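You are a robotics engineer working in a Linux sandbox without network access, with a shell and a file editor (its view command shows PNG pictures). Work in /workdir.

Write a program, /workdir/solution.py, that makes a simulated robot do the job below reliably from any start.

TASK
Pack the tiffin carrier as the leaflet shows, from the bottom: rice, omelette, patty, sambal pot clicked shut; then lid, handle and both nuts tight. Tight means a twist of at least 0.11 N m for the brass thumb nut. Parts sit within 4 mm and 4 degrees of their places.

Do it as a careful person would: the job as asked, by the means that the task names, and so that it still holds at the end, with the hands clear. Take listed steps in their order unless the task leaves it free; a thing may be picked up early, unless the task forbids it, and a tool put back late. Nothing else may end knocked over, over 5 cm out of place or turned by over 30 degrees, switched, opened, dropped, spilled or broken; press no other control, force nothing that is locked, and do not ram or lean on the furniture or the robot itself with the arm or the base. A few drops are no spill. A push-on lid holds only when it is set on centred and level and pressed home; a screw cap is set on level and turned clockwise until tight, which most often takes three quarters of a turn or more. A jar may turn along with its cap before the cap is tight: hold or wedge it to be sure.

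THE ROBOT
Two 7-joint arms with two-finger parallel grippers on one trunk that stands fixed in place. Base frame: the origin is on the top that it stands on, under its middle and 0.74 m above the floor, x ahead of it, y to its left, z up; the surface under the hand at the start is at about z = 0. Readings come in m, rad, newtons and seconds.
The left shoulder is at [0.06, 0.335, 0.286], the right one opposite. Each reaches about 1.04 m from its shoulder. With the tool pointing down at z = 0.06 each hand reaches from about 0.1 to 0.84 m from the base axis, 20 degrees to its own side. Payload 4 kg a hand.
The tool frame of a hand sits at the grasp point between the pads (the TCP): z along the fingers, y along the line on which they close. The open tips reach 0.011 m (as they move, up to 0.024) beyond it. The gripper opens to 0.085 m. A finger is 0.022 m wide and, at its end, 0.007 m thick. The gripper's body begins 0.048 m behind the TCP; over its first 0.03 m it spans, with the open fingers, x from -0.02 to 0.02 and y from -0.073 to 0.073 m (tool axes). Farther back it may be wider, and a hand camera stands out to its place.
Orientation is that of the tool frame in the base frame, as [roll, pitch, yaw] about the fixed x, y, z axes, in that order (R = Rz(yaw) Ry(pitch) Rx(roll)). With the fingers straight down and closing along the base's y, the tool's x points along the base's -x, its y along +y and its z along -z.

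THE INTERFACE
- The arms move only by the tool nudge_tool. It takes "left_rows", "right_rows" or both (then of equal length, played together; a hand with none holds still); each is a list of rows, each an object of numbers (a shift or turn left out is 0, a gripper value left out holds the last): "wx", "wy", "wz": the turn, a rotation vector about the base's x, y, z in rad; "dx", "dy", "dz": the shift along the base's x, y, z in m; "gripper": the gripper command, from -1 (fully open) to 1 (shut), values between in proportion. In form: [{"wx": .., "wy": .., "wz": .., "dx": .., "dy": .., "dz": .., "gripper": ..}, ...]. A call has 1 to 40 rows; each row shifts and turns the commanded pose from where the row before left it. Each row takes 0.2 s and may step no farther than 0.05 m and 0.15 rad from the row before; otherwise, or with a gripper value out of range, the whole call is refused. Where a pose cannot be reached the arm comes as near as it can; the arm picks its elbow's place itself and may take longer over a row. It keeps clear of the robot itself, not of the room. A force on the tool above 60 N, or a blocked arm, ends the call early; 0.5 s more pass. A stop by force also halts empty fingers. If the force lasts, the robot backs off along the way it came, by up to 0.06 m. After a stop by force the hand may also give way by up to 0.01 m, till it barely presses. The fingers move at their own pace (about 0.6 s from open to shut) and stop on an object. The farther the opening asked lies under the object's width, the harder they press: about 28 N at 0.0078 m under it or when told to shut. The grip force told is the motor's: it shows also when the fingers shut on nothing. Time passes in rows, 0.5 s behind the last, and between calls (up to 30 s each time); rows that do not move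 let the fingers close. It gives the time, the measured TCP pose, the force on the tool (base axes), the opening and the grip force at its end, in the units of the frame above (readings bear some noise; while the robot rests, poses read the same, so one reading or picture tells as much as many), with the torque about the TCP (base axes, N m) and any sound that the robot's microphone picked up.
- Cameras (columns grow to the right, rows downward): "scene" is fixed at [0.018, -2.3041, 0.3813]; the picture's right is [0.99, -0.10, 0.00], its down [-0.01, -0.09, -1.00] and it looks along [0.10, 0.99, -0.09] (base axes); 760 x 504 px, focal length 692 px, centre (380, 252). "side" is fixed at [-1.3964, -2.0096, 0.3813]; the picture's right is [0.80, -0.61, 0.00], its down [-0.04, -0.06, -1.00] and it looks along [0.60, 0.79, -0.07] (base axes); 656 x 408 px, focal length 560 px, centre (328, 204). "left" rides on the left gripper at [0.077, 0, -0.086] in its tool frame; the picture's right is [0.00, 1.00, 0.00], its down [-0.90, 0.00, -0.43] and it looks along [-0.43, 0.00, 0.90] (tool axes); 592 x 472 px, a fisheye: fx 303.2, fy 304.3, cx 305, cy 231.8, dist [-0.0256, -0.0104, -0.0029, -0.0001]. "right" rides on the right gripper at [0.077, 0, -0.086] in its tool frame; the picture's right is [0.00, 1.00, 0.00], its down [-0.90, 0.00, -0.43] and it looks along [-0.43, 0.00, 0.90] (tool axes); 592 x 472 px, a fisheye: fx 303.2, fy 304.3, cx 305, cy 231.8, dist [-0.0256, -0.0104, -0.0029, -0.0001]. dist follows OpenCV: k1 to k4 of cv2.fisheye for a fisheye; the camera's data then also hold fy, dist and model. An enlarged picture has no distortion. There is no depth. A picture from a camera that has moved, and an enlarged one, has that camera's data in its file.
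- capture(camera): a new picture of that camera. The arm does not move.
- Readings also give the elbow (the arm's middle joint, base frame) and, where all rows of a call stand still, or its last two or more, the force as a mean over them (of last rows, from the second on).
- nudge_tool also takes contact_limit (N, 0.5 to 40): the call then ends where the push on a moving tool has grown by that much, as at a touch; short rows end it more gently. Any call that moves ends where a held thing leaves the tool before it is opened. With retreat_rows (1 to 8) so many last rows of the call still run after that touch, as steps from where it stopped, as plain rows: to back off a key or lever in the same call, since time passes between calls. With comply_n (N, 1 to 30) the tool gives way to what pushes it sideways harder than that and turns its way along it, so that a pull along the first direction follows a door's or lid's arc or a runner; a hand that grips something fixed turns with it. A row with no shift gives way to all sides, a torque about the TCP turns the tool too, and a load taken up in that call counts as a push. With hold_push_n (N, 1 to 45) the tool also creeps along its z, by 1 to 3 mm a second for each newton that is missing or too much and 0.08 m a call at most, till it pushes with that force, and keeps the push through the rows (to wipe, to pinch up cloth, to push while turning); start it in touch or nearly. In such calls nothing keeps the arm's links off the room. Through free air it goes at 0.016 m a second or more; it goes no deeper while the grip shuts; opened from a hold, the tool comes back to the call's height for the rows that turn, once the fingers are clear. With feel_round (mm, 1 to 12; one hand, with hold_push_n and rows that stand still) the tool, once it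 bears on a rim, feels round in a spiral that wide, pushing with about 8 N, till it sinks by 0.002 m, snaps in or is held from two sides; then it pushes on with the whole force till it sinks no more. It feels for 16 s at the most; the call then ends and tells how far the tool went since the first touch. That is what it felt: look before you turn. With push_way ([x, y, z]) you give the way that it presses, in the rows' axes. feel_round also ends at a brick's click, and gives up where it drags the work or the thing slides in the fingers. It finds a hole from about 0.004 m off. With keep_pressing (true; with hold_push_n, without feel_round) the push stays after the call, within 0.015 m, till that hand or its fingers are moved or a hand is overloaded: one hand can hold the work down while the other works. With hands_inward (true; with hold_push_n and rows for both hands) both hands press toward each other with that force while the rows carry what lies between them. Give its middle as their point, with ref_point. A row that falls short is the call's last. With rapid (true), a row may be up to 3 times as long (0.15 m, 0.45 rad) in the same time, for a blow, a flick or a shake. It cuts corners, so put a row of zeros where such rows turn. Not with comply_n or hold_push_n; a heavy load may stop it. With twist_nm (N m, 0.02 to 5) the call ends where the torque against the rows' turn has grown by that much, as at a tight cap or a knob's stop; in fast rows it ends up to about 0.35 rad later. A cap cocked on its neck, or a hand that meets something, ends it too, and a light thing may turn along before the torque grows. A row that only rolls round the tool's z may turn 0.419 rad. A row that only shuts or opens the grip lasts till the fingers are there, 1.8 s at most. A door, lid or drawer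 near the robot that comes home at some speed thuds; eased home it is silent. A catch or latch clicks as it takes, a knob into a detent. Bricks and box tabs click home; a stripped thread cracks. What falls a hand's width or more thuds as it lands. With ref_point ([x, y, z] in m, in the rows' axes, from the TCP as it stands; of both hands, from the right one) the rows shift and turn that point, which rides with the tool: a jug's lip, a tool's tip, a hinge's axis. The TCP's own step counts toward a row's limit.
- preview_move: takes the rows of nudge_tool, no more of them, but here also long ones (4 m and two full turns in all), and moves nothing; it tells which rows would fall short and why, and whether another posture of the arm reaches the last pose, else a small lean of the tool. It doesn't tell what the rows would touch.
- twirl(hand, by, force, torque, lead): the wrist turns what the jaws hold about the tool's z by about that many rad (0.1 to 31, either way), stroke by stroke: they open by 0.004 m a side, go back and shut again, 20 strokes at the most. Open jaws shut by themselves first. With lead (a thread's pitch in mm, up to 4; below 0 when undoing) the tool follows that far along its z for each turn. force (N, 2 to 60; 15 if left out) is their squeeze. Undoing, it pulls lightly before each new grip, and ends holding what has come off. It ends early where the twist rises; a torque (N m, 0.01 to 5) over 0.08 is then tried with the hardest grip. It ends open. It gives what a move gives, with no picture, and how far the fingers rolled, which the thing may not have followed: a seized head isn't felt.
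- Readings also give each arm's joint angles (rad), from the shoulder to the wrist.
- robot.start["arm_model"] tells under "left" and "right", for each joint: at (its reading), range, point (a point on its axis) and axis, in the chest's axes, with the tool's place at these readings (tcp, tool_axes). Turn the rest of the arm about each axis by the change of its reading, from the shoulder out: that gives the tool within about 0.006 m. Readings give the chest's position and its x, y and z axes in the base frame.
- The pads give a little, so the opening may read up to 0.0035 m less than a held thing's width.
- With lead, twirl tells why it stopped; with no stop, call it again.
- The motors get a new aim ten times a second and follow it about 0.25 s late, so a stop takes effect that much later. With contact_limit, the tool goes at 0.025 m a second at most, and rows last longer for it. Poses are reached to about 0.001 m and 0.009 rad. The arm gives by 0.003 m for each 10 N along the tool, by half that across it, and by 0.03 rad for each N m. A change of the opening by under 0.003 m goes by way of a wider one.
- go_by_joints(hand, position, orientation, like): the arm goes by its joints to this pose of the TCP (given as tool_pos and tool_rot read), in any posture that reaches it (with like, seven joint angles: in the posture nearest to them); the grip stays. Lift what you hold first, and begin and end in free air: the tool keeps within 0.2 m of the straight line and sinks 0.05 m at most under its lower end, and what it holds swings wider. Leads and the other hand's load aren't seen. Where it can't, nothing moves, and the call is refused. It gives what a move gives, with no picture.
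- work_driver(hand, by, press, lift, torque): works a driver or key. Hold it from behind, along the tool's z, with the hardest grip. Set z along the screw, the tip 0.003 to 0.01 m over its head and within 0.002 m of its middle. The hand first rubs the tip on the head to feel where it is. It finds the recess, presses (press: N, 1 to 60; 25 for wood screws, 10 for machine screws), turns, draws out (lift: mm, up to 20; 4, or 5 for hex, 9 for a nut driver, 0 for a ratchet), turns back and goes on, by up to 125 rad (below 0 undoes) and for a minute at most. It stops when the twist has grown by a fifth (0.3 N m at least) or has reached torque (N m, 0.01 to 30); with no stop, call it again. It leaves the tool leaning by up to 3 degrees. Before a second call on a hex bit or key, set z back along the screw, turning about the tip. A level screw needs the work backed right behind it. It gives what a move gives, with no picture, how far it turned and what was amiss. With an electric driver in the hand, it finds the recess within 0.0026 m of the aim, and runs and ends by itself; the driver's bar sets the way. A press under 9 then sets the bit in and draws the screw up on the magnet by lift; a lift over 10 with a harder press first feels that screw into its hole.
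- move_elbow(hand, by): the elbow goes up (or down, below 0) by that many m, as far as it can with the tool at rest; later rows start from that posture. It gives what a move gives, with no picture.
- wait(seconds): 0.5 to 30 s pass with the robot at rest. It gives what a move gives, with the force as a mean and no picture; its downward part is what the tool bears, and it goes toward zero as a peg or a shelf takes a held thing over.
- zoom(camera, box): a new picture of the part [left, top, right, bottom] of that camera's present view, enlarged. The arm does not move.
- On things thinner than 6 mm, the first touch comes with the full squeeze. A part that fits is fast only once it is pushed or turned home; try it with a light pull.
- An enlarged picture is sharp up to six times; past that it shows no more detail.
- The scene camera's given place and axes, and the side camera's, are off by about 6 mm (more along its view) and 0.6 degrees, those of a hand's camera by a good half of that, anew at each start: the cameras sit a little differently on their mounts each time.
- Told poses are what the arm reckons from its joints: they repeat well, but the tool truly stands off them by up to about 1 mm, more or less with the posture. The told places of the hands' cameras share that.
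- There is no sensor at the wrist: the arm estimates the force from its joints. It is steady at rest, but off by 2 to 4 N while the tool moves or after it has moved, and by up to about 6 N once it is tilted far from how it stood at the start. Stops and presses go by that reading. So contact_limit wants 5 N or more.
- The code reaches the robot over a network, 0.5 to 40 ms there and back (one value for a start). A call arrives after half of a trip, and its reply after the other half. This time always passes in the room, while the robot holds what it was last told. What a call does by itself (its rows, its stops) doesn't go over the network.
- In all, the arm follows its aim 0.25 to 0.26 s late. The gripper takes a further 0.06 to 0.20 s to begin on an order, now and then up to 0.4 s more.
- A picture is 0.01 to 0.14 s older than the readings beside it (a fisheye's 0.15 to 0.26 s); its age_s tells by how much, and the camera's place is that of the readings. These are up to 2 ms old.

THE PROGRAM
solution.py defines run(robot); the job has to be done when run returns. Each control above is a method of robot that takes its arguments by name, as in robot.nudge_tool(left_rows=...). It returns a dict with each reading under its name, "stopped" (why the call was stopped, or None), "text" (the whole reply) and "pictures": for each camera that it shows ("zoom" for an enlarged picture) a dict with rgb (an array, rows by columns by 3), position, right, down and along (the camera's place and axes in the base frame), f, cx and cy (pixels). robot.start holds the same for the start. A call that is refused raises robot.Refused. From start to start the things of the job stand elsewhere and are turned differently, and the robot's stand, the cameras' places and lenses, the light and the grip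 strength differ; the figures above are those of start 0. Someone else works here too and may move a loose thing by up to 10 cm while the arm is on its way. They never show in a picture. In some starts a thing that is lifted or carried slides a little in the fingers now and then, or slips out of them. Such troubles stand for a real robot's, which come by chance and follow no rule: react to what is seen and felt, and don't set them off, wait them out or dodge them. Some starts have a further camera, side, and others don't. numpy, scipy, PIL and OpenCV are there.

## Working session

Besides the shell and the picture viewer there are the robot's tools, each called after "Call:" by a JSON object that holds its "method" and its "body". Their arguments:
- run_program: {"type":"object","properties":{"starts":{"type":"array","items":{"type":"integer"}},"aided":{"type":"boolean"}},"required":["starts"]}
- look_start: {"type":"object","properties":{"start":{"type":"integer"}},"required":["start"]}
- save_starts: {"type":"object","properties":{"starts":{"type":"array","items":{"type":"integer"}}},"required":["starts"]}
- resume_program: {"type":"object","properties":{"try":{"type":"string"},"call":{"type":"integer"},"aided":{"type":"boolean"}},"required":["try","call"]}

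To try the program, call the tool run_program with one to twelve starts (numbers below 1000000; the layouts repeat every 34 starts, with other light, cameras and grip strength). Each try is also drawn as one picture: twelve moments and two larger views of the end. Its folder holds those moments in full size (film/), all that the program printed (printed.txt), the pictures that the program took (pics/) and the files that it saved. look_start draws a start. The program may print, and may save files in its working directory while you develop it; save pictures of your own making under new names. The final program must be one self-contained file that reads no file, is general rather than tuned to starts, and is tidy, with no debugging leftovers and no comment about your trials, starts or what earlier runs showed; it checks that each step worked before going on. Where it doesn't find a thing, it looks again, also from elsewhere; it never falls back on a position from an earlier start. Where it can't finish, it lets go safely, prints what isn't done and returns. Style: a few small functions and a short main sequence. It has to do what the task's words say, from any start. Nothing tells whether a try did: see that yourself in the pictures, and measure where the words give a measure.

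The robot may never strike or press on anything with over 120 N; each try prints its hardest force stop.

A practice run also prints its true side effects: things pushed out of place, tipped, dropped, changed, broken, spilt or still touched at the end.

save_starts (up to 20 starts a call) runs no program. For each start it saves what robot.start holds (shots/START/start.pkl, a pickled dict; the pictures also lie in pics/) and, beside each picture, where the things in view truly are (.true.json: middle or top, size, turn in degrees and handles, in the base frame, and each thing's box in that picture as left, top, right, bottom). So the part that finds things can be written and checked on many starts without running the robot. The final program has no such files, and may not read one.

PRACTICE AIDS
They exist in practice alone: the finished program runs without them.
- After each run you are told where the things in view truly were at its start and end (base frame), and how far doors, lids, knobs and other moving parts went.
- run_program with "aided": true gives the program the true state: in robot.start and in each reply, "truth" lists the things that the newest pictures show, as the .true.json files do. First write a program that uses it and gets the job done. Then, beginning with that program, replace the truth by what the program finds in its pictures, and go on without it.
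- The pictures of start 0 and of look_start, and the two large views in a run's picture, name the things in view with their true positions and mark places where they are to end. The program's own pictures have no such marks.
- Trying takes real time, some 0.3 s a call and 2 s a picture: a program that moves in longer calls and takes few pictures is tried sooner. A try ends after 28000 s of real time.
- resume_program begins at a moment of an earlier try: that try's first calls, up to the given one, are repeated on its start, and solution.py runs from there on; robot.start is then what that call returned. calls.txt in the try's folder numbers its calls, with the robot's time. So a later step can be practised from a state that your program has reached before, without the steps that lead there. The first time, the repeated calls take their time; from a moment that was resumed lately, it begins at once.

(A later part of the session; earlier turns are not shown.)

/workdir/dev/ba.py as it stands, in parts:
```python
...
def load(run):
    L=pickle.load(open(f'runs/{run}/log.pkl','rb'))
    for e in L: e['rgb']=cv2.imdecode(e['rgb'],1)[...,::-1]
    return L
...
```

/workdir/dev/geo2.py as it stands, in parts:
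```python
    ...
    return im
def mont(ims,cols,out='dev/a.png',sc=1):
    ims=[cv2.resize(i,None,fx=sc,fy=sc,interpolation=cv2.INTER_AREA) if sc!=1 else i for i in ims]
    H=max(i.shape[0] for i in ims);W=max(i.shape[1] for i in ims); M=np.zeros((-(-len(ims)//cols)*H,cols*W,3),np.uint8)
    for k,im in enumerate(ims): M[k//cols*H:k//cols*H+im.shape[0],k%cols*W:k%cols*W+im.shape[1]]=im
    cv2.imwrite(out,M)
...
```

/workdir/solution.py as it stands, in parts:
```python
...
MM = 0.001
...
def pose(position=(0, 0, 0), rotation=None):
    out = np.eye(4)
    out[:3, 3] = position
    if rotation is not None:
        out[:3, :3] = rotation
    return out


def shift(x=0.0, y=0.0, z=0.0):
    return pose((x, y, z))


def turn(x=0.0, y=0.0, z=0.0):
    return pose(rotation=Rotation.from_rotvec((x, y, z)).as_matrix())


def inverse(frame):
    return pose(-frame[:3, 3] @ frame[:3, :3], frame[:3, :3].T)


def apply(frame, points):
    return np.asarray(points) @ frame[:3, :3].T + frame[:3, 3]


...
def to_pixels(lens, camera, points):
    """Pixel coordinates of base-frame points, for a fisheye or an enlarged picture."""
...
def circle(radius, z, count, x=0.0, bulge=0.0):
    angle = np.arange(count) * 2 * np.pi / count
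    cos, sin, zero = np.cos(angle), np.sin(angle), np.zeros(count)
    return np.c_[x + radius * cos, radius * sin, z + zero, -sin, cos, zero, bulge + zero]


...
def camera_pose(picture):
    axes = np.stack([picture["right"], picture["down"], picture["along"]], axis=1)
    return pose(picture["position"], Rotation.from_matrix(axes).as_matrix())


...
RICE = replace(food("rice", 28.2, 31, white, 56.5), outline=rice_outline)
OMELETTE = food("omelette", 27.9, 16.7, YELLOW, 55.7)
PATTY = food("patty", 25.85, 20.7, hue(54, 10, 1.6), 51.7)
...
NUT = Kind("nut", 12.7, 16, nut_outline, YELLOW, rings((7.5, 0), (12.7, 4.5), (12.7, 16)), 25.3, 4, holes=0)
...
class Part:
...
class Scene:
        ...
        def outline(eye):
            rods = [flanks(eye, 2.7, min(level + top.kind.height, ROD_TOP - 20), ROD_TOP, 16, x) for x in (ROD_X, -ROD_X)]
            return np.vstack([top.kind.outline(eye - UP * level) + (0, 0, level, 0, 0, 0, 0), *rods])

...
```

Call:
{"method": "run_program", "body": {"starts": [103,106,108,109,110,113,119,123,127,129,132,134], "aided": false}}

```text
start 103: the program ran to its end; ended at 1856 s after 919 calls; force stops 0; side effects: none; picture: runs/026_start103/film.png
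truly, at the start (base frame, m): tiffin frame middle [0.279, 0.22, 0.119], turned 90.0 degrees; enamel tin middle [0.204, 0.47, 0.031], turned 0.0 degrees; enamel tin middle [0.413, 0.412, 0.031], turned -90.0 degrees; enamel tin middle [0.137, -0.149, 0.027], turned 85.0 degrees; enamel tin middle [0.428, 0.057, 0.031], turned 2.0 degrees; rice mound middle [0.191, 0.599, 0.024], turned -170.0 degrees; spring onion omelette middle [0.514, 0.468, 0.013], turned 92.0 degrees; potato patty middle [0.595, -0.071, 0.011], turned -121.0 degrees; sambal pot middle [0.17, 0.143, 0.018], turned -156.0 degrees; enamel lid middle [0.51, 0.623, 0.018], turned -149.0 degrees; carrying handle middle [0.453, 0.212, 0.032], turned -90.0 degrees; sambal pot lid middle [0.415, -0.224, 0.014], turned 170.0 degrees; brass thumb nut middle [0.305, -0.194, 0.016], turned -125.0 degrees; brass thumb nut middle [0.243, -0.267, 0.008], turned 78.0 degrees; beige prep board middle [0.338, 0.212, 0.004], turned -90.0 degrees; tiffin leaflet middle [0.62, 0.208, 0.133], turned -89.0 degrees
truly, at the end (base frame, m): tiffin frame middle [0.279, 0.22, 0.119], turned 89.0 degrees; enamel tin middle [0.28, 0.22, 0.036], turned -91.0 degrees; enamel tin middle [0.279, 0.22, 0.078], turned 90.0 degrees; enamel tin middle [0.28, 0.219, 0.12], turned 90.0 degrees; enamel tin middle [0.279, 0.22, 0.162], turned -90.0 degrees; spring onion omelette middle [0.279, 0.22, 0.067], turned 94.0 degrees; potato patty middle [0.28, 0.22, 0.111], turned 8.0 degrees; sambal pot middle [0.28, 0.221, 0.155], turned 164.0 degrees; enamel lid middle [0.278, 0.22, 0.192], turned 150.0 degrees; carrying handle middle [0.279, 0.22, 0.228], turned -91.0 degrees; sambal pot lid middle [0.28, 0.221, 0.166], turned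 -137.0 degrees; brass thumb nut middle [0.278, 0.154, 0.225], turned -65.0 degrees; brass thumb nut middle [0.28, 0.286, 0.225], turned 140.0 degrees; orange t-shirt middle [0.284, -0.642, 0.01], its own corners (two of the hem, then the upper outer ends) [[0.492, -0.809, 0.002], [0.489, -0.501, 0.014], [0.261, -0.527, 0.012], [0.259, -0.774, 0.004]], the middle of its top edge [0.083, -0.627, 0.013], 63% lying open
Trouble: stopped (left hand): the held thing left the tool; the commanded pose is now the measured one
Trouble: the tin is not where it was
Trouble: stopped (left hand): the held thing left the tool; the commanded pose is now the measured one
Trouble: the fingers have no proper hold on the nut
The carrier is packed and both nuts are tight.

start 106: the program ran to its end; ended at 1494 s after 802 calls; force stops 0; side effects: none; picture: runs/026_start106/film.png
truly, at the start (base frame, m): tiffin frame middle [0.247, 0.039, 0.119], turned 142.0 degrees; enamel tin middle [0.185, 0.219, 0.031], turned -10.0 degrees; enamel tin middle [0.413, 0.212, 0.031], turned -90.0 degrees; enamel tin middle [0.139, -0.16, 0.027], turned 144.0 degrees; enamel tin middle [0.534, -0.294, 0.028], turned -79.0 degrees; rice mound middle [0.16, 0.364, 0.02], turned 157.0 degrees; spring onion omelette middle [0.16, 0.529, 0.009], turned 108.0 degrees; potato patty middle [0.173, -0.39, 0.017], turned -106.0 degrees; sambal pot middle [0.408, -0.259, 0.02], turned -19.0 degrees; enamel lid middle [0.487, 0.423, 0.02], turned -14.0 degrees; carrying handle middle [0.453, 0.012, 0.032], turned -90.0 degrees; sambal pot lid middle [0.413, -0.141, 0.014], turned -110.0 degrees; brass thumb nut middle [0.356, -0.469, 0.008], turned -88.0 degrees; brass thumb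 nut middle [0.342, -0.252, 0.016], turned -60.0 degrees; tiffin leaflet middle [0.623, 0.033, 0.133], turned -92.0 degrees; beige prep board middle [0.338, 0.012, 0.004], turned -90.0 degrees
truly, at the end (base frame, m): tiffin frame middle [0.247, 0.039, 0.119], turned 141.0 degrees; enamel tin middle [0.248, 0.038, 0.036], turned 142.0 degrees; enamel tin middle [0.247, 0.039, 0.078], turned -39.0 degrees; enamel tin middle [0.247, 0.039, 0.12], turned 141.0 degrees; enamel tin middle [0.247, 0.04, 0.162], turned -38.0 degrees; rice mound middle [0.248, 0.039, 0.032], turned -62.0 degrees; potato patty middle [0.248, 0.04, 0.111], turned 133.0 degrees; sambal pot middle [0.248, 0.042, 0.155], turned 52.0 degrees; enamel lid middle [0.247, 0.038, 0.192], turned -83.0 degrees; carrying handle middle [0.247, 0.039, 0.228], turned -39.0 degrees; sambal pot lid middle [0.248, 0.042, 0.166], turned -59.0 degrees; brass thumb nut middle [0.299, -0.002, 0.225], turned -56.0 degrees; orange t-shirt middle [0.284, -0.842, 0.01], its own corners (two of the hem, then the upper outer ends) [[0.492, -1.009, 0.002], [0.489, -0.701, 0.014], [0.261, -0.727, 0.012], [0.259, -0.974, 0.004]], the middle of its top edge [0.083, -0.827, 0.013], 63% lying open
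Trouble: the fingers have no proper hold on the nut
The carrier is packed and both nuts are tight.

start 108: the program ran to its end; ended at 1441 s after 724 calls; force stops 0; side effects: none; picture: runs/026_start108/film.png
truly, at the start (base frame, m): tiffin frame middle [0.307, 0.025, 0.119], turned 104.0 degrees; enamel tin middle [0.236, 0.202, 0.031], turned -91.0 degrees; enamel tin middle [0.413, 0.212, 0.031], turned -90.0 degrees; enamel tin middle [0.231, -0.171, 0.031], turned -131.0 degrees; enamel tin middle [0.43, -0.203, 0.031], turned -113.0 degrees; rice mound middle [0.207, 0.387, 0.024], turned 76.0 degrees; spring onion omelette middle [0.334, 0.53, 0.009], turned 139.0 degrees; potato patty middle [0.161, -0.408, 0.015], turned -108.0 degrees; sambal pot middle [0.508, -0.384, 0.018], turned -128.0 degrees; enamel lid middle [0.454, 0.36, 0.02], turned 2.0 degrees; carrying handle middle [0.467, 0.019, 0.032], turned 75.0 degrees; sambal pot lid middle [0.293, -0.426, 0.014], turned -144.0 degrees; brass thumb nut middle [0.23, -0.318, 0.016], turned 175.0 degrees; brass thumb nut middle [0.45, -0.472, 0.008], turned 114.0 degrees; tiffin leaflet middle [0.623, 0.012, 0.133], turned -90.0 degrees; beige prep board middle [0.338, 0.012, 0.004], turned -90.0 degrees
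truly, at the end (base frame, m): tiffin frame middle [0.307, 0.025, 0.119], turned 103.0 degrees; enamel tin middle [0.307, 0.025, 0.036], turned -77.0 degrees; enamel tin middle [0.306, 0.025, 0.078], turned -76.0 degrees; enamel tin middle [0.307, 0.026, 0.12], turned -77.0 degrees; enamel tin middle [0.307, 0.025, 0.162], turned -77.0 degrees; rice mound middle [0.306, 0.026, 0.032], turned 40.0 degrees; spring onion omelette middle [0.306, 0.025, 0.067], turned 83.0 degrees; potato patty middle [0.308, 0.026, 0.111], turned -10.0 degrees; sambal pot middle [0.307, 0.026, 0.155], turned -74.0 degrees; enamel lid middle [0.307, 0.025, 0.192], turned -55.0 degrees; carrying handle middle [0.307, 0.025, 0.228], turned 103.0 degrees; sambal pot lid middle [0.307, 0.026, 0.166], turned -71.0 degrees; brass thumb nut middle [0.292, 0.089, 0.225], turned -152.0 degrees; brass thumb nut middle [0.322, -0.039, 0.225], turned -166.0 degrees; orange t-shirt middle [0.284, -0.842, 0.01], its own corners (two of the hem, then the upper outer ends) [[0.492, -1.009, 0.002], [0.489, -0.701, 0.014], [0.261, -0.727, 0.012], [0.259, -0.974, 0.004]], the middle of its top edge [0.083, -0.827, 0.013], 63% lying open
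Trouble: stopped (right hand): the held thing left the tool; the commanded pose is now the measured one
The carrier is packed and both nuts are tight.

start 109: the program ran to its end; ended at 1529 s after 795 calls; force stops 0; side effects: none; picture: runs/026_start109/film.png
truly, at the start (base frame, m): tiffin frame middle [0.161, -0.061, 0.119], turned -126.0 degrees; enamel tin middle [0.162, 0.159, 0.031], turned 174.0 degrees; enamel tin middle [0.353, 0.103, 0.031], turned 2.0 degrees; enamel tin middle [0.204, -0.246, 0.031], turned -90.0 degrees; enamel tin middle [0.359, -0.225, 0.031], turned 176.0 degrees; rice mound middle [0.334, 0.211, 0.024], turned 163.0 degrees; spring onion omelette middle [0.264, 0.415, 0.014], turned -26.0 degrees; potato patty middle [0.012, -0.218, 0.011], turned 31.0 degrees; sambal pot middle [0.327, -0.328, 0.02], turned -12.0 degrees; enamel lid middle [0.389, 0.337, 0.02], turned 91.0 degrees; carrying handle middle [0.363, -0.019, 0.032], turned 158.0 degrees; sambal pot lid middle [0.403, -0.486, 0.014], turned 139.0 degrees; brass thumb nut middle [0.268, -0.517, 0.008], turned -101.0 degrees; brass thumb nut middle [0.533, -0.408, 0.008], turned -91.0 degrees; tiffin leaflet middle [0.58, -0.061, 0.133], turned -88.0 degrees; beige prep board middle [0.286, -0.047, 0.004], turned -90.0 degrees
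truly, at the end (base frame, m): tiffin frame middle [0.161, -0.061, 0.119], turned -127.0 degrees; enamel tin middle [0.162, -0.061, 0.036], turned 53.0 degrees; enamel tin middle [0.162, -0.061, 0.078], turned 53.0 degrees; enamel tin middle [0.161, -0.061, 0.12], turned -127.0 degrees; enamel tin middle [0.162, -0.061, 0.162], turned -127.0 degrees; rice mound middle [0.162, -0.062, 0.032], turned 147.0 degrees; spring onion omelette middle [0.162, -0.061, 0.067], turned -34.0 degrees; sambal pot middle [0.162, -0.062, 0.155], turned -16.0 degrees; enamel lid middle [0.162, -0.06, 0.192], turned 15.0 degrees; carrying handle middle [0.161, -0.06, 0.228], turned -127.0 degrees; sambal pot lid middle [0.162, -0.062, 0.166], turned -129.0 degrees; brass thumb nut middle [0.2, -0.008, 0.225], turned 37.0 degrees; brass thumb nut middle [0.121, -0.114, 0.225], turned -20.0 degrees
Trouble: the sambal pot is not where it was
The carrier is packed and both nuts are tight.

start 110: the program ran to its end; ended at 1304 s after 680 calls; force stops 0; side effects: none; picture: runs/026_start110/film.png
truly, at the start (base frame, m): tiffin frame middle [0.247, -0.004, 0.119], turned 106.0 degrees; enamel tin middle [0.211, 0.207, 0.031], turned -67.0 degrees; enamel tin middle [0.413, 0.212, 0.031], turned -90.0 degrees; enamel tin middle [0.303, -0.202, 0.031], turned 178.0 degrees; enamel tin middle [0.456, -0.218, 0.031], turned 91.0 degrees; rice mound middle [0.374, 0.388, 0.024], turned -148.0 degrees; spring onion omelette middle [0.227, 0.386, 0.017], turned -43.0 degrees; potato patty middle [0.359, -0.499, 0.011], turned -125.0 degrees; sambal pot middle [0.593, -0.325, 0.012], turned -129.0 degrees; enamel lid middle [0.494, 0.377, 0.02], turned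 78.0 degrees; carrying handle middle [0.447, -0.043, 0.032], turned -113.0 degrees; sambal pot lid middle [0.113, -0.159, 0.006], turned 91.0 degrees; brass thumb nut middle [0.353, -0.299, 0.016], turned 39.0 degrees; brass thumb nut middle [0.293, -0.494, 0.008], turned -81.0 degrees; tiffin leaflet middle [0.628, 0.012, 0.133], turned -91.0 degrees; beige prep board middle [0.338, 0.012, 0.004], turned -90.0 degrees
truly, at the end (base frame, m): tiffin frame middle [0.247, -0.004, 0.119], turned 105.0 degrees; enamel tin middle [0.248, -0.004, 0.036], turned -74.0 degrees; enamel tin middle [0.248, -0.004, 0.078], turned -75.0 degrees; enamel tin middle [0.248, -0.003, 0.12], turned -75.0 degrees; enamel tin middle [0.247, -0.005, 0.162], turned 105.0 degrees; rice mound middle [0.249, -0.004, 0.032], turned -172.0 degrees; spring onion omelette middle [0.249, -0.004, 0.067], turned -98.0 degrees; potato patty middle [0.248, -0.003, 0.111], turned -41.0 degrees; sambal pot middle [0.249, -0.004, 0.155], turned -74.0 degrees; enamel lid middle [0.247, -0.003, 0.192], turned 3.0 degrees; carrying handle middle [0.248, -0.004, 0.228], turned -75.0 degrees; sambal pot lid middle [0.249, -0.004, 0.166], turned 106.0 degrees; brass thumb nut middle [0.265, -0.068, 0.225], turned 89.0 degrees; brass thumb nut middle [0.229, 0.059, 0.225], turned 14.0 degrees; orange t-shirt middle [0.284, -0.842, 0.01], its own corners (two of the hem, then the upper outer ends) [[0.492, -1.009, 0.002], [0.489, -0.701, 0.014], [0.261, -0.727, 0.012], [0.259, -0.974, 0.004]], the middle of its top edge [0.083, -0.827, 0.013], 63% lying open
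The carrier is packed and both nuts are tight.

start 113: the program ran to its end; ended at 1317 s after 668 calls; force stops 0; side effects: none; picture: runs/026_start113/film.png
truly, at the start (base frame, m): tiffin frame middle [0.265, -0.159, 0.119], turned 161.0 degrees; enamel tin middle [0.213, 0.073, 0.031], turned -6.0 degrees; enamel tin middle [0.413, 0.012, 0.031], turned -90.0 degrees; enamel tin middle [0.236, -0.349, 0.031], turned -1.0 degrees; enamel tin middle [0.428, -0.406, 0.031], turned 2.0 degrees; rice mound middle [0.069, 0.192, 0.016], turned 115.0 degrees; spring onion omelette middle [0.229, 0.338, 0.009], turned 137.0 degrees; potato patty middle [0.26, -0.514, 0.019], turned -157.0 degrees; sambal pot middle [0.443, -0.63, 0.02], turned 154.0 degrees; enamel lid middle [0.403, 0.276, 0.018], turned 74.0 degrees; carrying handle middle [0.453, -0.188, 0.032], turned -90.0 degrees; sambal pot lid middle [0.343, -0.604, 0.014], turned -71.0 degrees; brass thumb nut middle [0.245, -0.592, 0.016], turned -6.0 degrees; brass thumb nut middle [0.199, -0.707, 0.008], turned -9.0 degrees; beige prep board middle [0.338, -0.188, 0.004], turned -90.0 degrees; tiffin leaflet middle [0.621, -0.171, 0.133], turned -91.0 degrees
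truly, at the end (base frame, m): tiffin frame middle [0.265, -0.159, 0.119], turned 160.0 degrees; enamel tin middle [0.266, -0.16, 0.036], turned -19.0 degrees; enamel tin middle [0.266, -0.159, 0.078], turned 161.0 degrees; enamel tin middle [0.266, -0.16, 0.12], turned -19.0 degrees; enamel tin middle [0.264, -0.16, 0.162], turned -20.0 degrees; spring onion omelette middle [0.266, -0.159, 0.067], turned 56.0 degrees; potato patty middle [0.266, -0.16, 0.111], turned -76.0 degrees; sambal pot middle [0.263, -0.16, 0.155], turned -126.0 degrees; enamel lid middle [0.265, -0.16, 0.192], turned -16.0 degrees; carrying handle middle [0.265, -0.16, 0.228], turned 160.0 degrees; sambal pot lid middle [0.263, -0.16, 0.166], turned 10.0 degrees; brass thumb nut middle [0.327, -0.182, 0.225], turned 84.0 degrees; brass thumb nut middle [0.203, -0.137, 0.225], turned 92.0 degrees
The carrier is packed and both nuts are tight.

start 119: the program ran to its end; ended at 1425 s after 742 calls; force stops 0; side effects: none; picture: runs/026_start119/film.png
truly, at the start (base frame, m): tiffin frame middle [0.25, -0.201, 0.119], turned 31.0 degrees; enamel tin middle [0.253, 0.054, 0.031], turned -120.0 degrees; enamel tin middle [0.413, 0.022, 0.031], turned -89.0 degrees; enamel tin middle [0.177, -0.533, 0.03], turned -77.0 degrees; enamel tin middle [0.419, -0.378, 0.031], turned -89.0 degrees; rice mound middle [0.15, 0.21, 0.02], turned -146.0 degrees; spring onion omelette middle [0.281, 0.315, 0.009], turned 69.0 degrees; potato patty middle [0.502, -0.679, 0.011], turned -58.0 degrees; sambal pot middle [0.598, -0.465, 0.012], turned -138.0 degrees; enamel lid middle [0.495, 0.203, 0.02], turned -8.0 degrees; carrying handle middle [0.456, -0.177, 0.032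], turned -89.0 degrees; sambal pot lid middle [0.523, -0.593, 0.01], turned -14.0 degrees; brass thumb nut middle [0.289, -0.427, 0.016], turned -171.0 degrees; brass thumb nut middle [0.35, -0.737, 0.008], turned 180.0 degrees; tiffin leaflet middle [0.626, -0.174, 0.133], turned -92.0 degrees; beige prep board middle [0.341, -0.179, 0.004], turned -89.0 degrees
truly, at the end (base frame, m): tiffin frame middle [0.251, -0.201, 0.119], turned 31.0 degrees; enamel tin middle [0.252, -0.202, 0.036], turned -149.0 degrees; enamel tin middle [0.252, -0.201, 0.078], turned -149.0 degrees; enamel tin middle [0.251, -0.202, 0.12], turned 31.0 degrees; enamel tin middle [0.251, -0.202, 0.162], turned 30.0 degrees; rice mound middle [0.251, -0.203, 0.032], turned -77.0 degrees; spring onion omelette middle [0.252, -0.201, 0.067], turned -30.0 degrees; potato patty middle [0.251, -0.201, 0.111], turned 33.0 degrees; sambal pot middle [0.25, -0.202, 0.155], turned -98.0 degrees; enamel lid middle [0.251, -0.201, 0.192], turned -78.0 degrees; carrying handle middle [0.251, -0.201, 0.228], turned -150.0 degrees; sambal pot lid middle [0.25, -0.202, 0.166], turned 46.0 degrees; brass thumb nut middle [0.307, -0.168, 0.225], turned -119.0 degrees; brass thumb nut middle [0.194, -0.235, 0.225], turned -101.0 degrees
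The carrier is packed and both nuts are tight.

start 123: the program ran to its end; ended at 1592 s after 820 calls; force stops 0; side effects: none; picture: runs/026_start123/film.png
truly, at the start (base frame, m): tiffin frame middle [0.233, -0.009, 0.119], turned -73.0 degrees; enamel tin middle [0.203, 0.223, 0.031], turned -1.0 degrees; enamel tin middle [0.42, 0.205, 0.031], turned -19.0 degrees; enamel tin middle [0.242, -0.191, 0.031], turned 169.0 degrees; enamel tin middle [0.418, -0.22, 0.031], turned 96.0 degrees; rice mound middle [0.228, 0.347, 0.024], turned -90.0 degrees; spring onion omelette middle [0.211, 0.433, 0.017], turned 140.0 degrees; potato patty middle [0.36, -0.369, 0.019], turned -85.0 degrees; sambal pot middle [0.227, -0.411, 0.02], turned 109.0 degrees; enamel lid middle [0.395, 0.414, 0.02], turned -2.0 degrees; carrying handle middle [0.44, -0.017, 0.032], turned -61.0 degrees; sambal pot lid middle [0.331, -0.44, 0.013], turned -5.0 degrees; brass thumb nut middle [0.301, -0.506, 0.008], turned -68.0 degrees; brass thumb nut middle [0.508, -0.379, 0.009], turned 150.0 degrees; beige prep board middle [0.338, 0.012, 0.004], turned -90.0 degrees; tiffin leaflet middle [0.634, -0.057, 0.133], turned -90.0 degrees
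truly, at the end (base frame, m): tiffin frame middle [0.233, -0.009, 0.119], turned -73.0 degrees; enamel tin middle [0.233, -0.009, 0.036], turned 107.0 degrees; enamel tin middle [0.233, -0.009, 0.078], turned 107.0 degrees; enamel tin middle [0.233, -0.009, 0.12], turned 107.0 degrees; enamel tin middle [0.234, -0.009, 0.162], turned 107.0 degrees; rice mound middle [0.233, -0.01, 0.032], turned -133.0 degrees; potato patty middle [0.234, -0.008, 0.111], turned -38.0 degrees; sambal pot middle [0.235, -0.007, 0.155], turned -176.0 degrees; enamel lid middle [0.233, -0.009, 0.192], turned -75.0 degrees; carrying handle middle [0.233, -0.009, 0.228], turned -73.0 degrees; sambal pot lid middle [0.235, -0.007, 0.166], turned 122.0 degrees; brass thumb nut middle [0.214, 0.055, 0.225], turned 33.0 degrees; brass thumb nut middle [0.252, -0.072, 0.225], turned -143.0 degrees; orange t-shirt middle [0.284, -0.842, 0.01], its own corners (two of the hem, then the upper outer ends) [[0.492, -1.009, 0.002], [0.489, -0.701, 0.014], [0.261, -0.727, 0.012], [0.259, -0.974, 0.004]], the middle of its top edge [0.083, -0.827, 0.013], 63% lying open
Trouble: stopped in row 7 (left hand): the held thing left the tool; the commanded pose is now the measured one
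Trouble: the fingers have no proper hold on the tin
Trouble: stopped in row 7 (left hand): the held thing left the tool; the commanded pose is now the measured one
Trouble: the fingers have no proper hold on the handle
The carrier is packed and both nuts are tight.

start 127: the program ran to its end; ended at 1362 s after 677 calls; force stops 0; side effects: none; picture: runs/026_start127/film.png
truly, at the start (base frame, m): tiffin frame middle [0.301, 0.166, 0.119], turned 7.0 degrees; enamel tin middle [0.183, 0.492, 0.031], turned 177.0 degrees; enamel tin middle [0.411, 0.459, 0.031], turned 171.0 degrees; enamel tin middle [0.138, -0.023, 0.027], turned 112.0 degrees; enamel tin middle [0.42, -0.016, 0.031], turned 171.0 degrees; rice mound middle [0.16, 0.267, 0.02], turned 154.0 degrees; spring onion omelette middle [0.206, 0.666, 0.016], turned -25.0 degrees; potato patty middle [0.159, -0.201, 0.015], turned -149.0 degrees; sambal pot middle [0.36, -0.251, 0.017], turned 16.0 degrees; enamel lid middle [0.452, 0.634, 0.02], turned -42.0 degrees; carrying handle middle [0.381, 0.075, 0.032], turned 1.0 degrees; sambal pot lid middle [0.568, -0.2, 0.006], turned 46.0 degrees; brass thumb nut middle [0.455, -0.172, 0.016], turned 106.0 degrees; brass thumb nut middle [0.393, -0.127, 0.016], turned 23.0 degrees; beige prep board middle [0.338, 0.212, 0.004], turned -90.0 degrees; tiffin leaflet middle [0.626, 0.215, 0.133], turned -92.0 degrees
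truly, at the end (base frame, m): tiffin frame middle [0.301, 0.166, 0.119], turned 7.0 degrees; enamel tin middle [0.302, 0.167, 0.036], turned 7.0 degrees; enamel tin middle [0.302, 0.166, 0.078], turned -173.0 degrees; enamel tin middle [0.302, 0.165, 0.12], turned 7.0 degrees; enamel tin middle [0.302, 0.166, 0.162], turned -173.0 degrees; rice mound middle [0.302, 0.168, 0.032], turned 42.0 degrees; sambal pot middle [0.303, 0.167, 0.155], turned 123.0 degrees; enamel lid middle [0.301, 0.166, 0.192], turned -114.0 degrees; carrying handle middle [0.301, 0.166, 0.228], turned 6.0 degrees; sambal pot lid middle [0.303, 0.167, 0.166], turned 93.0 degrees; brass thumb nut middle [0.235, 0.158, 0.225], turned 147.0 degrees; brass thumb nut middle [0.366, 0.174, 0.225], turned 61.0 degrees; orange t-shirt middle [0.284, -0.642, 0.01], its own corners (two of the hem, then the upper outer ends) [[0.492, -0.809, 0.002], [0.489, -0.501, 0.014], [0.261, -0.527, 0.012], [0.259, -0.774, 0.004]], the middle of its top edge [0.083, -0.627, 0.013], 63% lying open
The carrier is packed and both nuts are tight.

start 129: the program ran to its end; ended at 1617 s after 801 calls; force stops 0; side effects: none; picture: runs/026_start129/film.png
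truly, at the start (base frame, m): tiffin frame middle [0.349, 0.212, 0.119], turned 165.0 degrees; enamel tin middle [0.258, 0.412, 0.031], turned -90.0 degrees; enamel tin middle [0.434, 0.42, 0.031], turned 77.0 degrees; enamel tin middle [0.165, 0.009, 0.029], turned 52.0 degrees; enamel tin middle [0.413, 0.012, 0.031], turned -90.0 degrees; rice mound middle [0.106, 0.505, 0.016], turned -123.0 degrees; spring onion omelette middle [0.354, 0.645, 0.017], turned 121.0 degrees; potato patty middle [0.345, -0.286, 0.011], turned 26.0 degrees; sambal pot middle [0.317, -0.177, 0.02], turned 72.0 degrees; enamel lid middle [0.494, 0.619, 0.02], turned -97.0 degrees; carrying handle middle [0.487, 0.238, 0.032], turned -79.0 degrees; sambal pot lid middle [0.452, -0.172, 0.014], turned 141.0 degrees; brass thumb nut middle [0.225, -0.232, 0.016], turned 29.0 degrees; brass thumb nut middle [0.32, -0.037, 0.016], turned -34.0 degrees; beige prep board middle [0.338, 0.212, 0.004], turned -90.0 degrees; tiffin leaflet middle [0.627, 0.258, 0.133], turned -89.0 degrees
truly, at the end (base frame, m): tiffin frame middle [0.349, 0.212, 0.119], turned 165.0 degrees; enamel tin middle [0.349, 0.211, 0.036], turned 165.0 degrees; enamel tin middle [0.348, 0.212, 0.078], turned -15.0 degrees; enamel tin middle [0.348, 0.212, 0.12], turned 164.0 degrees; enamel tin middle [0.349, 0.212, 0.162], turned -15.0 degrees; rice mound middle [0.349, 0.211, 0.032], turned -48.0 degrees; spring onion omelette middle [0.348, 0.211, 0.067], turned -4.0 degrees; potato patty middle [0.348, 0.213, 0.111], turned 56.0 degrees; sambal pot middle [0.35, 0.213, 0.155], turned 83.0 degrees; enamel lid middle [0.348, 0.212, 0.192], turned -154.0 degrees; carrying handle middle [0.348, 0.212, 0.228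], turned -16.0 degrees; sambal pot lid middle [0.35, 0.213, 0.166], turned 165.0 degrees; brass thumb nut middle [0.285, 0.23, 0.225], turned 85.0 degrees; brass thumb nut middle [0.413, 0.194, 0.225], turned -137.0 degrees; orange t-shirt middle [0.284, -0.642, 0.01], its own corners (two of the hem, then the upper outer ends) [[0.492, -0.809, 0.002], [0.489, -0.501, 0.014], [0.261, -0.527, 0.012], [0.259, -0.774, 0.004]], the middle of its top edge [0.083, -0.627, 0.013], 63% lying open
Trouble: the tin does not show between the fingers
Trouble: stopped in row 4 (left hand): the held thing left the tool; the commanded pose is now the measured one
Trouble: stopped in row 7 (left hand): the held thing left the tool; the commanded pose is now the measured one
The carrier is packed and both nuts are tight.

start 132: the program ran to its end; ended at 1812 s after 925 calls; force stops 0; side effects: none; picture: runs/026_start132/film.png
truly, at the start (base frame, m): tiffin frame middle [0.323, -0.088, 0.119], turned -90.0 degrees; enamel tin middle [0.258, 0.112, 0.031], turned -90.0 degrees; enamel tin middle [0.413, 0.112, 0.031], turned -90.0 degrees; enamel tin middle [0.258, -0.288, 0.031], turned -90.0 degrees; enamel tin middle [0.413, -0.288, 0.031], turned -90.0 degrees; rice mound middle [0.273, 0.237, 0.024], turned 163.0 degrees; spring onion omelette middle [0.251, 0.365, 0.016], turned -107.0 degrees; potato patty middle [0.109, -0.216, 0.011], turned 7.0 degrees; sambal pot middle [0.362, -0.471, 0.02], turned 115.0 degrees; enamel lid middle [0.491, 0.315, 0.02], turned -3.0 degrees; carrying handle middle [0.417, -0.115, 0.032], turned -89.0 degrees; sambal pot lid middle [0.264, -0.431, 0.014], turned -125.0 degrees; brass thumb nut middle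 [0.519, -0.357, 0.012], turned 87.0 degrees; brass thumb nut middle [0.472, -0.589, 0.008], turned -109.0 degrees; tiffin leaflet middle [0.633, -0.069, 0.133], turned -91.0 degrees; beige prep board middle [0.338, -0.088, 0.004], turned -90.0 degrees
truly, at the end (base frame, m): tiffin frame middle [0.323, -0.088, 0.119], turned -90.0 degrees; enamel tin middle [0.324, -0.088, 0.036], turned -90.0 degrees; enamel tin middle [0.323, -0.089, 0.078], turned -91.0 degrees; enamel tin middle [0.323, -0.088, 0.12], turned 90.0 degrees; enamel tin middle [0.323, -0.088, 0.162], turned -90.0 degrees; rice mound middle [0.324, -0.087, 0.032], turned 162.0 degrees; spring onion omelette middle [0.323, -0.089, 0.067], turned -67.0 degrees; potato patty middle [0.324, -0.089, 0.111], turned 6.0 degrees; sambal pot middle [0.325, -0.087, 0.155], turned 171.0 degrees; enamel lid middle [0.323, -0.088, 0.192], turned -61.0 degrees; carrying handle middle [0.323, -0.088, 0.228], turned 89.0 degrees; sambal pot lid middle [0.325, -0.087, 0.166], turned -81.0 degrees; brass thumb nut middle [0.323, -0.154, 0.225], turned 25.0 degrees; brass thumb nut middle [0.324, -0.022, 0.225], turned -23.0 degrees
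Trouble: the fingers have no proper hold on the omelette
Trouble: the pot lid is not where it was
Trouble: the nut could not be taken up
The carrier is packed and both nuts are tight.

start 134: the program ran to its end; ended at 1544 s after 787 calls; force stops 0; side effects: none; picture: runs/026_start134/film.png
truly, at the start (base frame, m): tiffin frame middle [0.273, -0.138, 0.119], turned -90.0 degrees; enamel tin middle [0.208, 0.062, 0.031], turned -90.0 degrees; enamel tin middle [0.363, 0.062, 0.031], turned -90.0 degrees; enamel tin middle [0.208, -0.338, 0.031], turned -90.0 degrees; enamel tin middle [0.384, -0.327, 0.031], turned 98.0 degrees; rice mound middle [0.243, 0.262, 0.024], turned 37.0 degrees; spring onion omelette middle [0.071, 0.216, 0.009], turned -120.0 degrees; potato patty middle [0.171, -0.21, 0.019], turned -84.0 degrees; sambal pot middle [0.182, -0.473, 0.02], turned 77.0 degrees; enamel lid middle [0.445, 0.26, 0.02], turned 67.0 degrees; carrying handle middle [0.403, -0.138, 0.032], turned -90.0 degrees; sambal pot lid middle [0.222, -0.636, 0.006], turned 146.0 degrees; brass thumb nut middle [0.426, -0.446, 0.016], turned 155.0 degrees; brass thumb nut middle [0.299, -0.672, 0.008], turned -59.0 degrees; tiffin leaflet middle [0.578, -0.178, 0.133], turned -91.0 degrees; beige prep board middle [0.288, -0.138, 0.004], turned -90.0 degrees
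truly, at the end (base frame, m): tiffin frame middle [0.274, -0.138, 0.119], turned -93.0 degrees; enamel tin middle [0.274, -0.136, 0.036], turned -92.0 degrees; enamel tin middle [0.274, -0.137, 0.078], turned -92.0 degrees; enamel tin middle [0.274, -0.136, 0.12], turned -92.0 degrees; enamel tin middle [0.274, -0.137, 0.162], turned -93.0 degrees; rice mound middle [0.274, -0.137, 0.032], turned -65.0 degrees; spring onion omelette middle [0.274, -0.136, 0.067], turned -143.0 degrees; potato patty middle [0.274, -0.137, 0.111], turned 25.0 degrees; sambal pot middle [0.274, -0.137, 0.155], turned 165.0 degrees; enamel lid middle [0.274, -0.137, 0.192], turned 5.0 degrees; carrying handle middle [0.274, -0.138, 0.228], turned 87.0 degrees; sambal pot lid middle [0.274, -0.137, 0.166], turned -118.0 degrees; brass thumb nut middle [0.271, -0.204, 0.225], turned -142.0 degrees; brass thumb nut middle [0.276, -0.072, 0.225], turned 54.0 degrees
Trouble: the fingers have no proper hold on the handle
The carrier is packed and both nuts are tight.
```

```bash
cd /workdir; ls runs/026_start106 | head; ls runs/026_start106/pics | head -8; ls runs/026_start106/pics | wc -l; head -30 runs/026_start106/calls.txt | cut -c1-200; grep -n twirl runs/026_start106/calls.txt | tail -5 | cut -c1-400; cat dev/calls.py | head -40
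```

```text
calls.txt
film
film.png
pics
printed.txt
solution.py
000_left.json
000_left.png
000_right.json
000_right.png
000_scene.json
000_scene.png
000_side.json
000_side.png
232
1 1.6 s wait
2 1.6 s zoom
3 2.6 s wait
4 2.6 s zoom
5 4.3 s wait
6 4.3 s zoom
7 5.3 s wait
8 5.3 s zoom
9 7.0 s nudge_tool
10 9.0 s go_by_joints
11 10.7 s go_by_joints
12 11.7 s wait
13 11.7 s capture
14 12.4 s nudge_tool
15 17.0 s go_by_joints
16 18.0 s wait
17 18.0 s capture
18 20.7 s go_by_joints
19 21.7 s wait
20 21.7 s capture
21 23.8 s go_by_joints
22 25.8 s go_by_joints
23 26.8 s wait
24 26.8 s capture
25 39.1 s go_by_joints
26 40.8 s go_by_joints
27 43.1 s go_by_joints
28 47.6 s nudge_tool
29 48.6 s wait
30 48.6 s zoom
781:781 1417.6 s twirl
784:784 1431.8 s twirl
786:786 1445.4 s twirl
788:788 1458.8 s twirl
793:793 1480.0 s twirl
import sys,pickle,numpy as np
np.set_printoptions(precision=1,suppress=True,linewidth=200)
L=pickle.load(open(f'runs/{sys.argv[1]}/spy.pkl','rb'))
for spec in sys.argv[2:]:
  a,b=map(int,spec.split('-')); print('--')
  for i in range(a,min(b+1,len(L))):
    n,k,e=L[i]; h=k.get('hand') or ('left' if 'left_rows' in k else 'right' if 'right_rows' in k else None)
    s=f'{i} {n} '
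    rows=k.get('left_rows') or k.get('right_rows')
    if rows: s+='%d rows %s %s%s '%(len(rows),np.array([sum(r.get(x,0) for r in rows) for x in('dx','dy','dz')])*1e3,np.degrees([sum(r.get(x,0) for r in rows) for x in('wx','wy','wz')]),' grip %.1f'%((1-rows[0]['gripper'])*42.6) if 'gripper' in rows[0] else '')+str({x:y for x,y in k.items() if 'rows' not in x} or '')
    if n=='go_by_joints': s+=str(np.array(k['position'])*1e3)+' like '+str(np.round(k['like'],2).tolist())
    if h and 't' in e: s+=' -> t%.1f %s %s %s w%.1f g%.1f F%s'%(e['t'],h[0],np.array(e[h+'_tool_pos'])*1e3,np.degrees(e[h+'_tool_rot']),e[h+'_width']*1e3,e[h+'_grip_force'],np.array(e[h+'_wrist_force']))+(' J'+str(np.round(e[h+'_joint angles'],2).tolist()) if n=='go_by_joints' or '-j' in sys.argv[0:1] else '')
    print(s,(e.get('stopped') or '')[:90],e.get('heard',''),e.get('refused',''),[l[:160] for l in e.get('text','').split('\n') if n=='nudge_tool' and not l.startswith(('left_','right_','chest','t:','left joints allow','right joints allow','truth','stopped','heard'))] or '')
```

View /workdir/runs/026_start106/film.png

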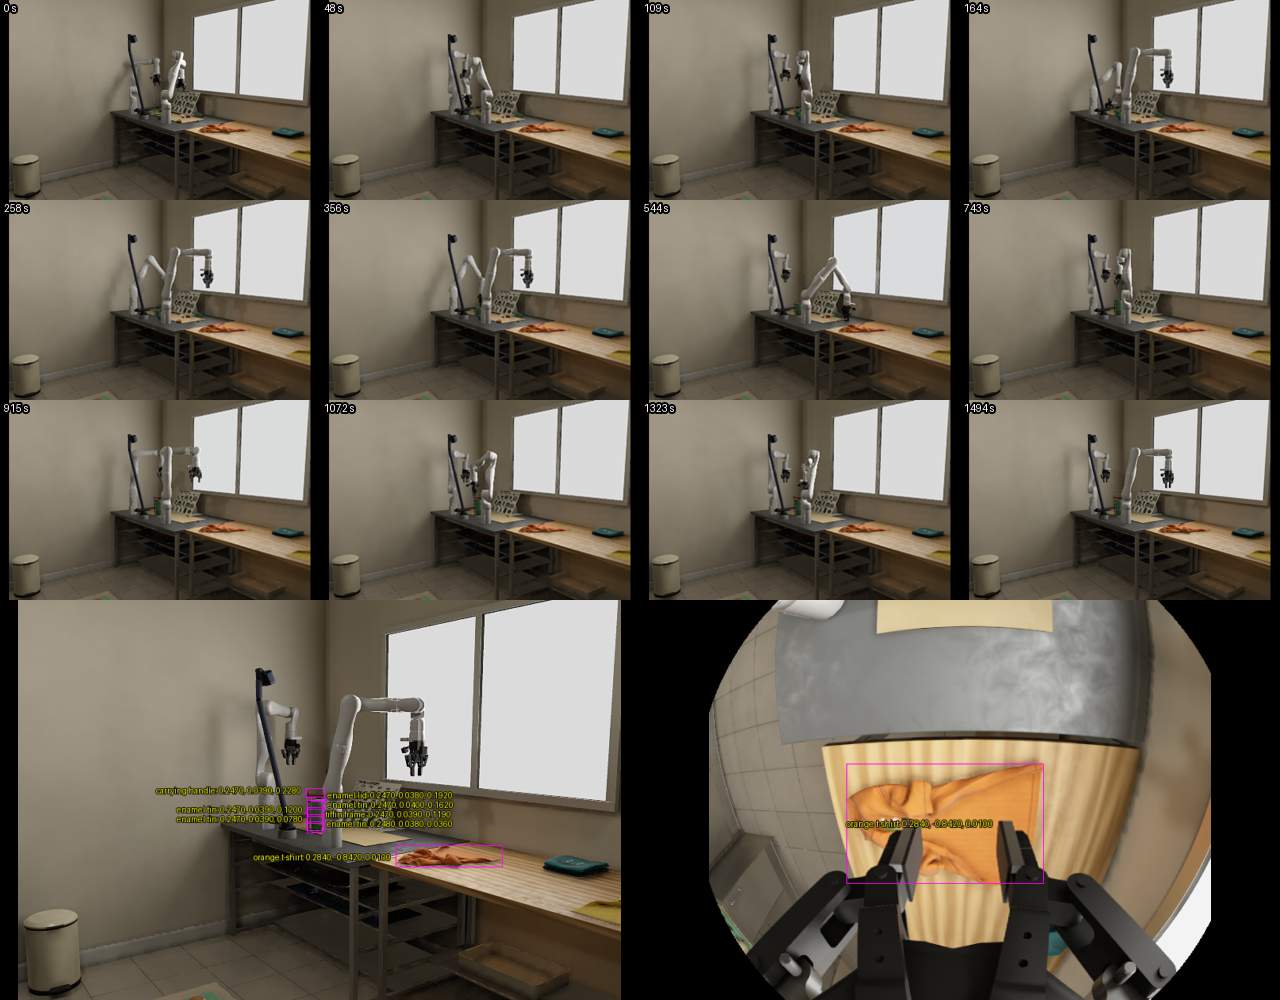

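```bash
cd /workdir; cat runs/026_start106/pics/$(ls runs/026_start106/pics | grep zoom | grep json | tail -1); ls runs/026_start106/pics | tail -4
cat > dev/verify.py <<'E'
import json,glob,cv2,numpy as np,sys
sys.path.insert(0,'.')
from solution import *
F={103:(.279,.220,89),106:(.247,.039,141),109:(.161,-.061,-127),113:(.265,-.159,160),123:(.233,-.009,-73),127:(.301,.166,7)}
def last(s,kind,x,z):
    fx,fy,yaw=F[s]; P=pose((fx,fy,.008))@turn(z=np.radians(yaw))@shift(x*MM,0,z*MM); m=Part(kind,P).middle; out=None
    for j in sorted(glob.glob(f'runs/026_start{s}/pics/*zoom*.json')):
        d=json.load(open(j)); cam=camera_pose(d); im=cv2.imread(j[:-5]+'.png'); px=to_pixels(d,cam,m); dist=np.linalg.norm(cam[:3,3]-m)
        if np.linalg.norm(px-np.array(im.shape[1::-1])/2)<im.shape[1]*.09 and .15<dist<.2: out=j,d,cam,im
    j,d,cam,im=out; e=kind.outline(apply(inverse(P),cam[:3,3])/MM)
    for p in to_pixels(d,cam,apply(P,e[:,:3]*MM)): cv2.circle(im,tuple(map(int,p)),2,(255,0,255),-1)
    cv2.putText(im,f'{s} {kind.name} {j.split("/")[-1][:3]}',(5,24),0,.8,(0,255,255),2); return cv2.resize(im,(480,480))
L=[last(103,RICE,0,9),last(106,OMELETTE,0,51),last(109,PATTY,0,93),last(113,RICE,0,9),last(123,OMELETTE,0,51),last(127,OMELETTE,0,51),last(127,PATTY,0,93),last(106,NUT,66,209),last(106,NUT,-66,209)]
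cv2.imwrite('dev/a.png',np.vstack([np.hstack(L[i:i+3]) for i in (0,3,6)]))
E
python dev/verify.py; for s in 103 106 108 109 110 113 119 123 127 129 132 134; do echo $s $(grep -c twirl runs/026_start$s/calls.txt) $(tail -1 runs/026_start$s/printed.txt); done
```

```text
{"position": [0.3332, 0.0657, 0.3822], "right": [0.8954, -0.4453, -0.0039], "down": [-0.401, -0.81, 0.4281], "along": [-0.1939, -0.3817, -0.9037], "f": 2076.9, "cx": 356.1, "cy": 269.8, "age_s": 0.222}804_zoom.json
804_zoom.png
857_zoom.json
857_zoom.png
103 28 The carrier is packed and both nuts are tight.
106 28 The carrier is packed and both nuts are tight.
108 28 The carrier is packed and both nuts are tight.
109 28 The carrier is packed and both nuts are tight.
110 28 The carrier is packed and both nuts are tight.
113 28 The carrier is packed and both nuts are tight.
119 28 The carrier is packed and both nuts are tight.
123 28 The carrier is packed and both nuts are tight.
127 28 The carrier is packed and both nuts are tight.
129 28 The carrier is packed and both nuts are tight.
132 28 The carrier is packed and both nuts are tight.
134 28 The carrier is packed and both nuts are tight.
```

View /workdir/dev/a.png

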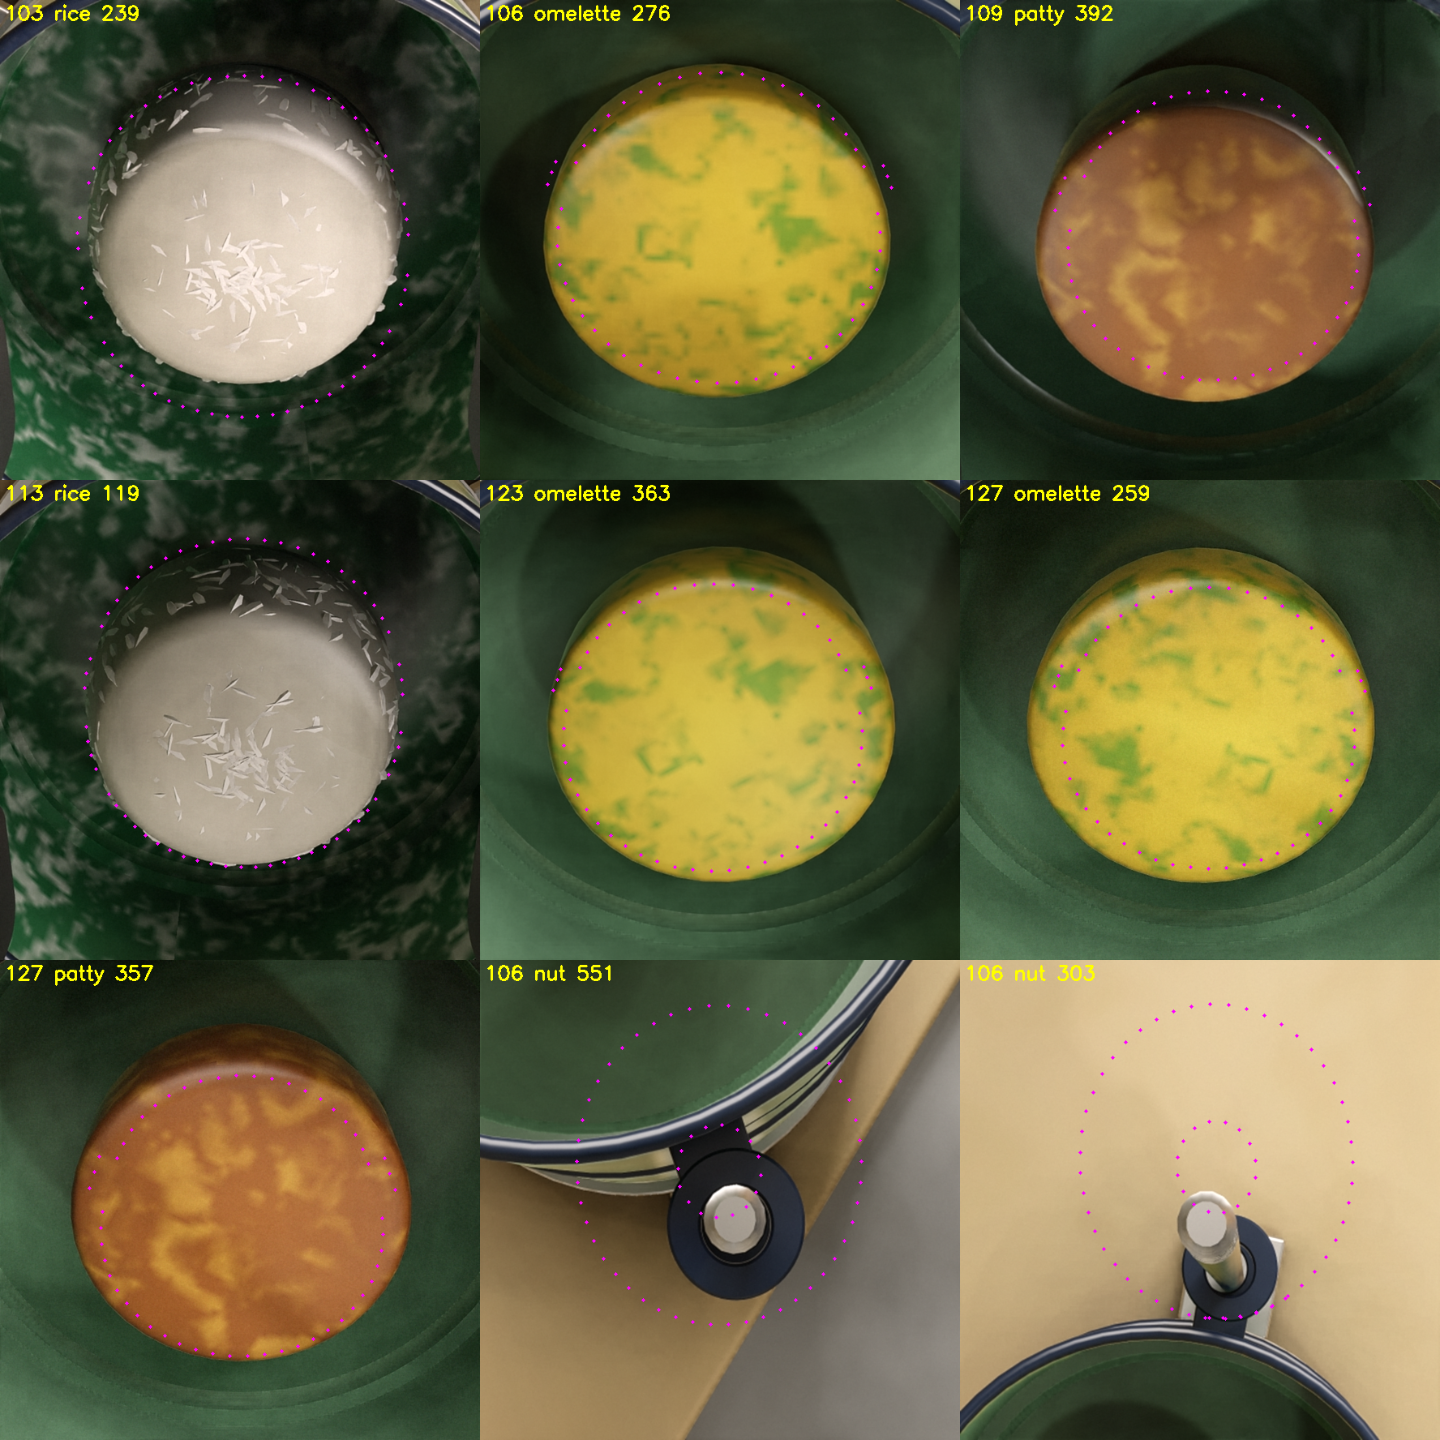

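Call:
{"method": "save_starts", "body": {"starts": [103,106,109,113,123,127]}}

```text
shots/103: start.pkl, pics/000_scene.true.json, pics/000_right.true.json, pics/000_left.true.json, pics/000_side.true.json
shots/106: start.pkl, pics/000_scene.true.json, pics/000_right.true.json, pics/000_left.true.json, pics/000_side.true.json
shots/109: start.pkl, pics/000_scene.true.json, pics/000_right.true.json, pics/000_left.true.json, pics/000_side.true.json
shots/113: start.pkl, pics/000_scene.true.json, pics/000_right.true.json, pics/000_left.true.json, pics/000_side.true.json
shots/123: start.pkl, pics/000_scene.true.json, pics/000_right.true.json, pics/000_left.true.json, pics/000_side.true.json
shots/127: start.pkl, pics/000_scene.true.json, pics/000_right.true.json, pics/000_left.true.json, pics/000_side.true.json
```

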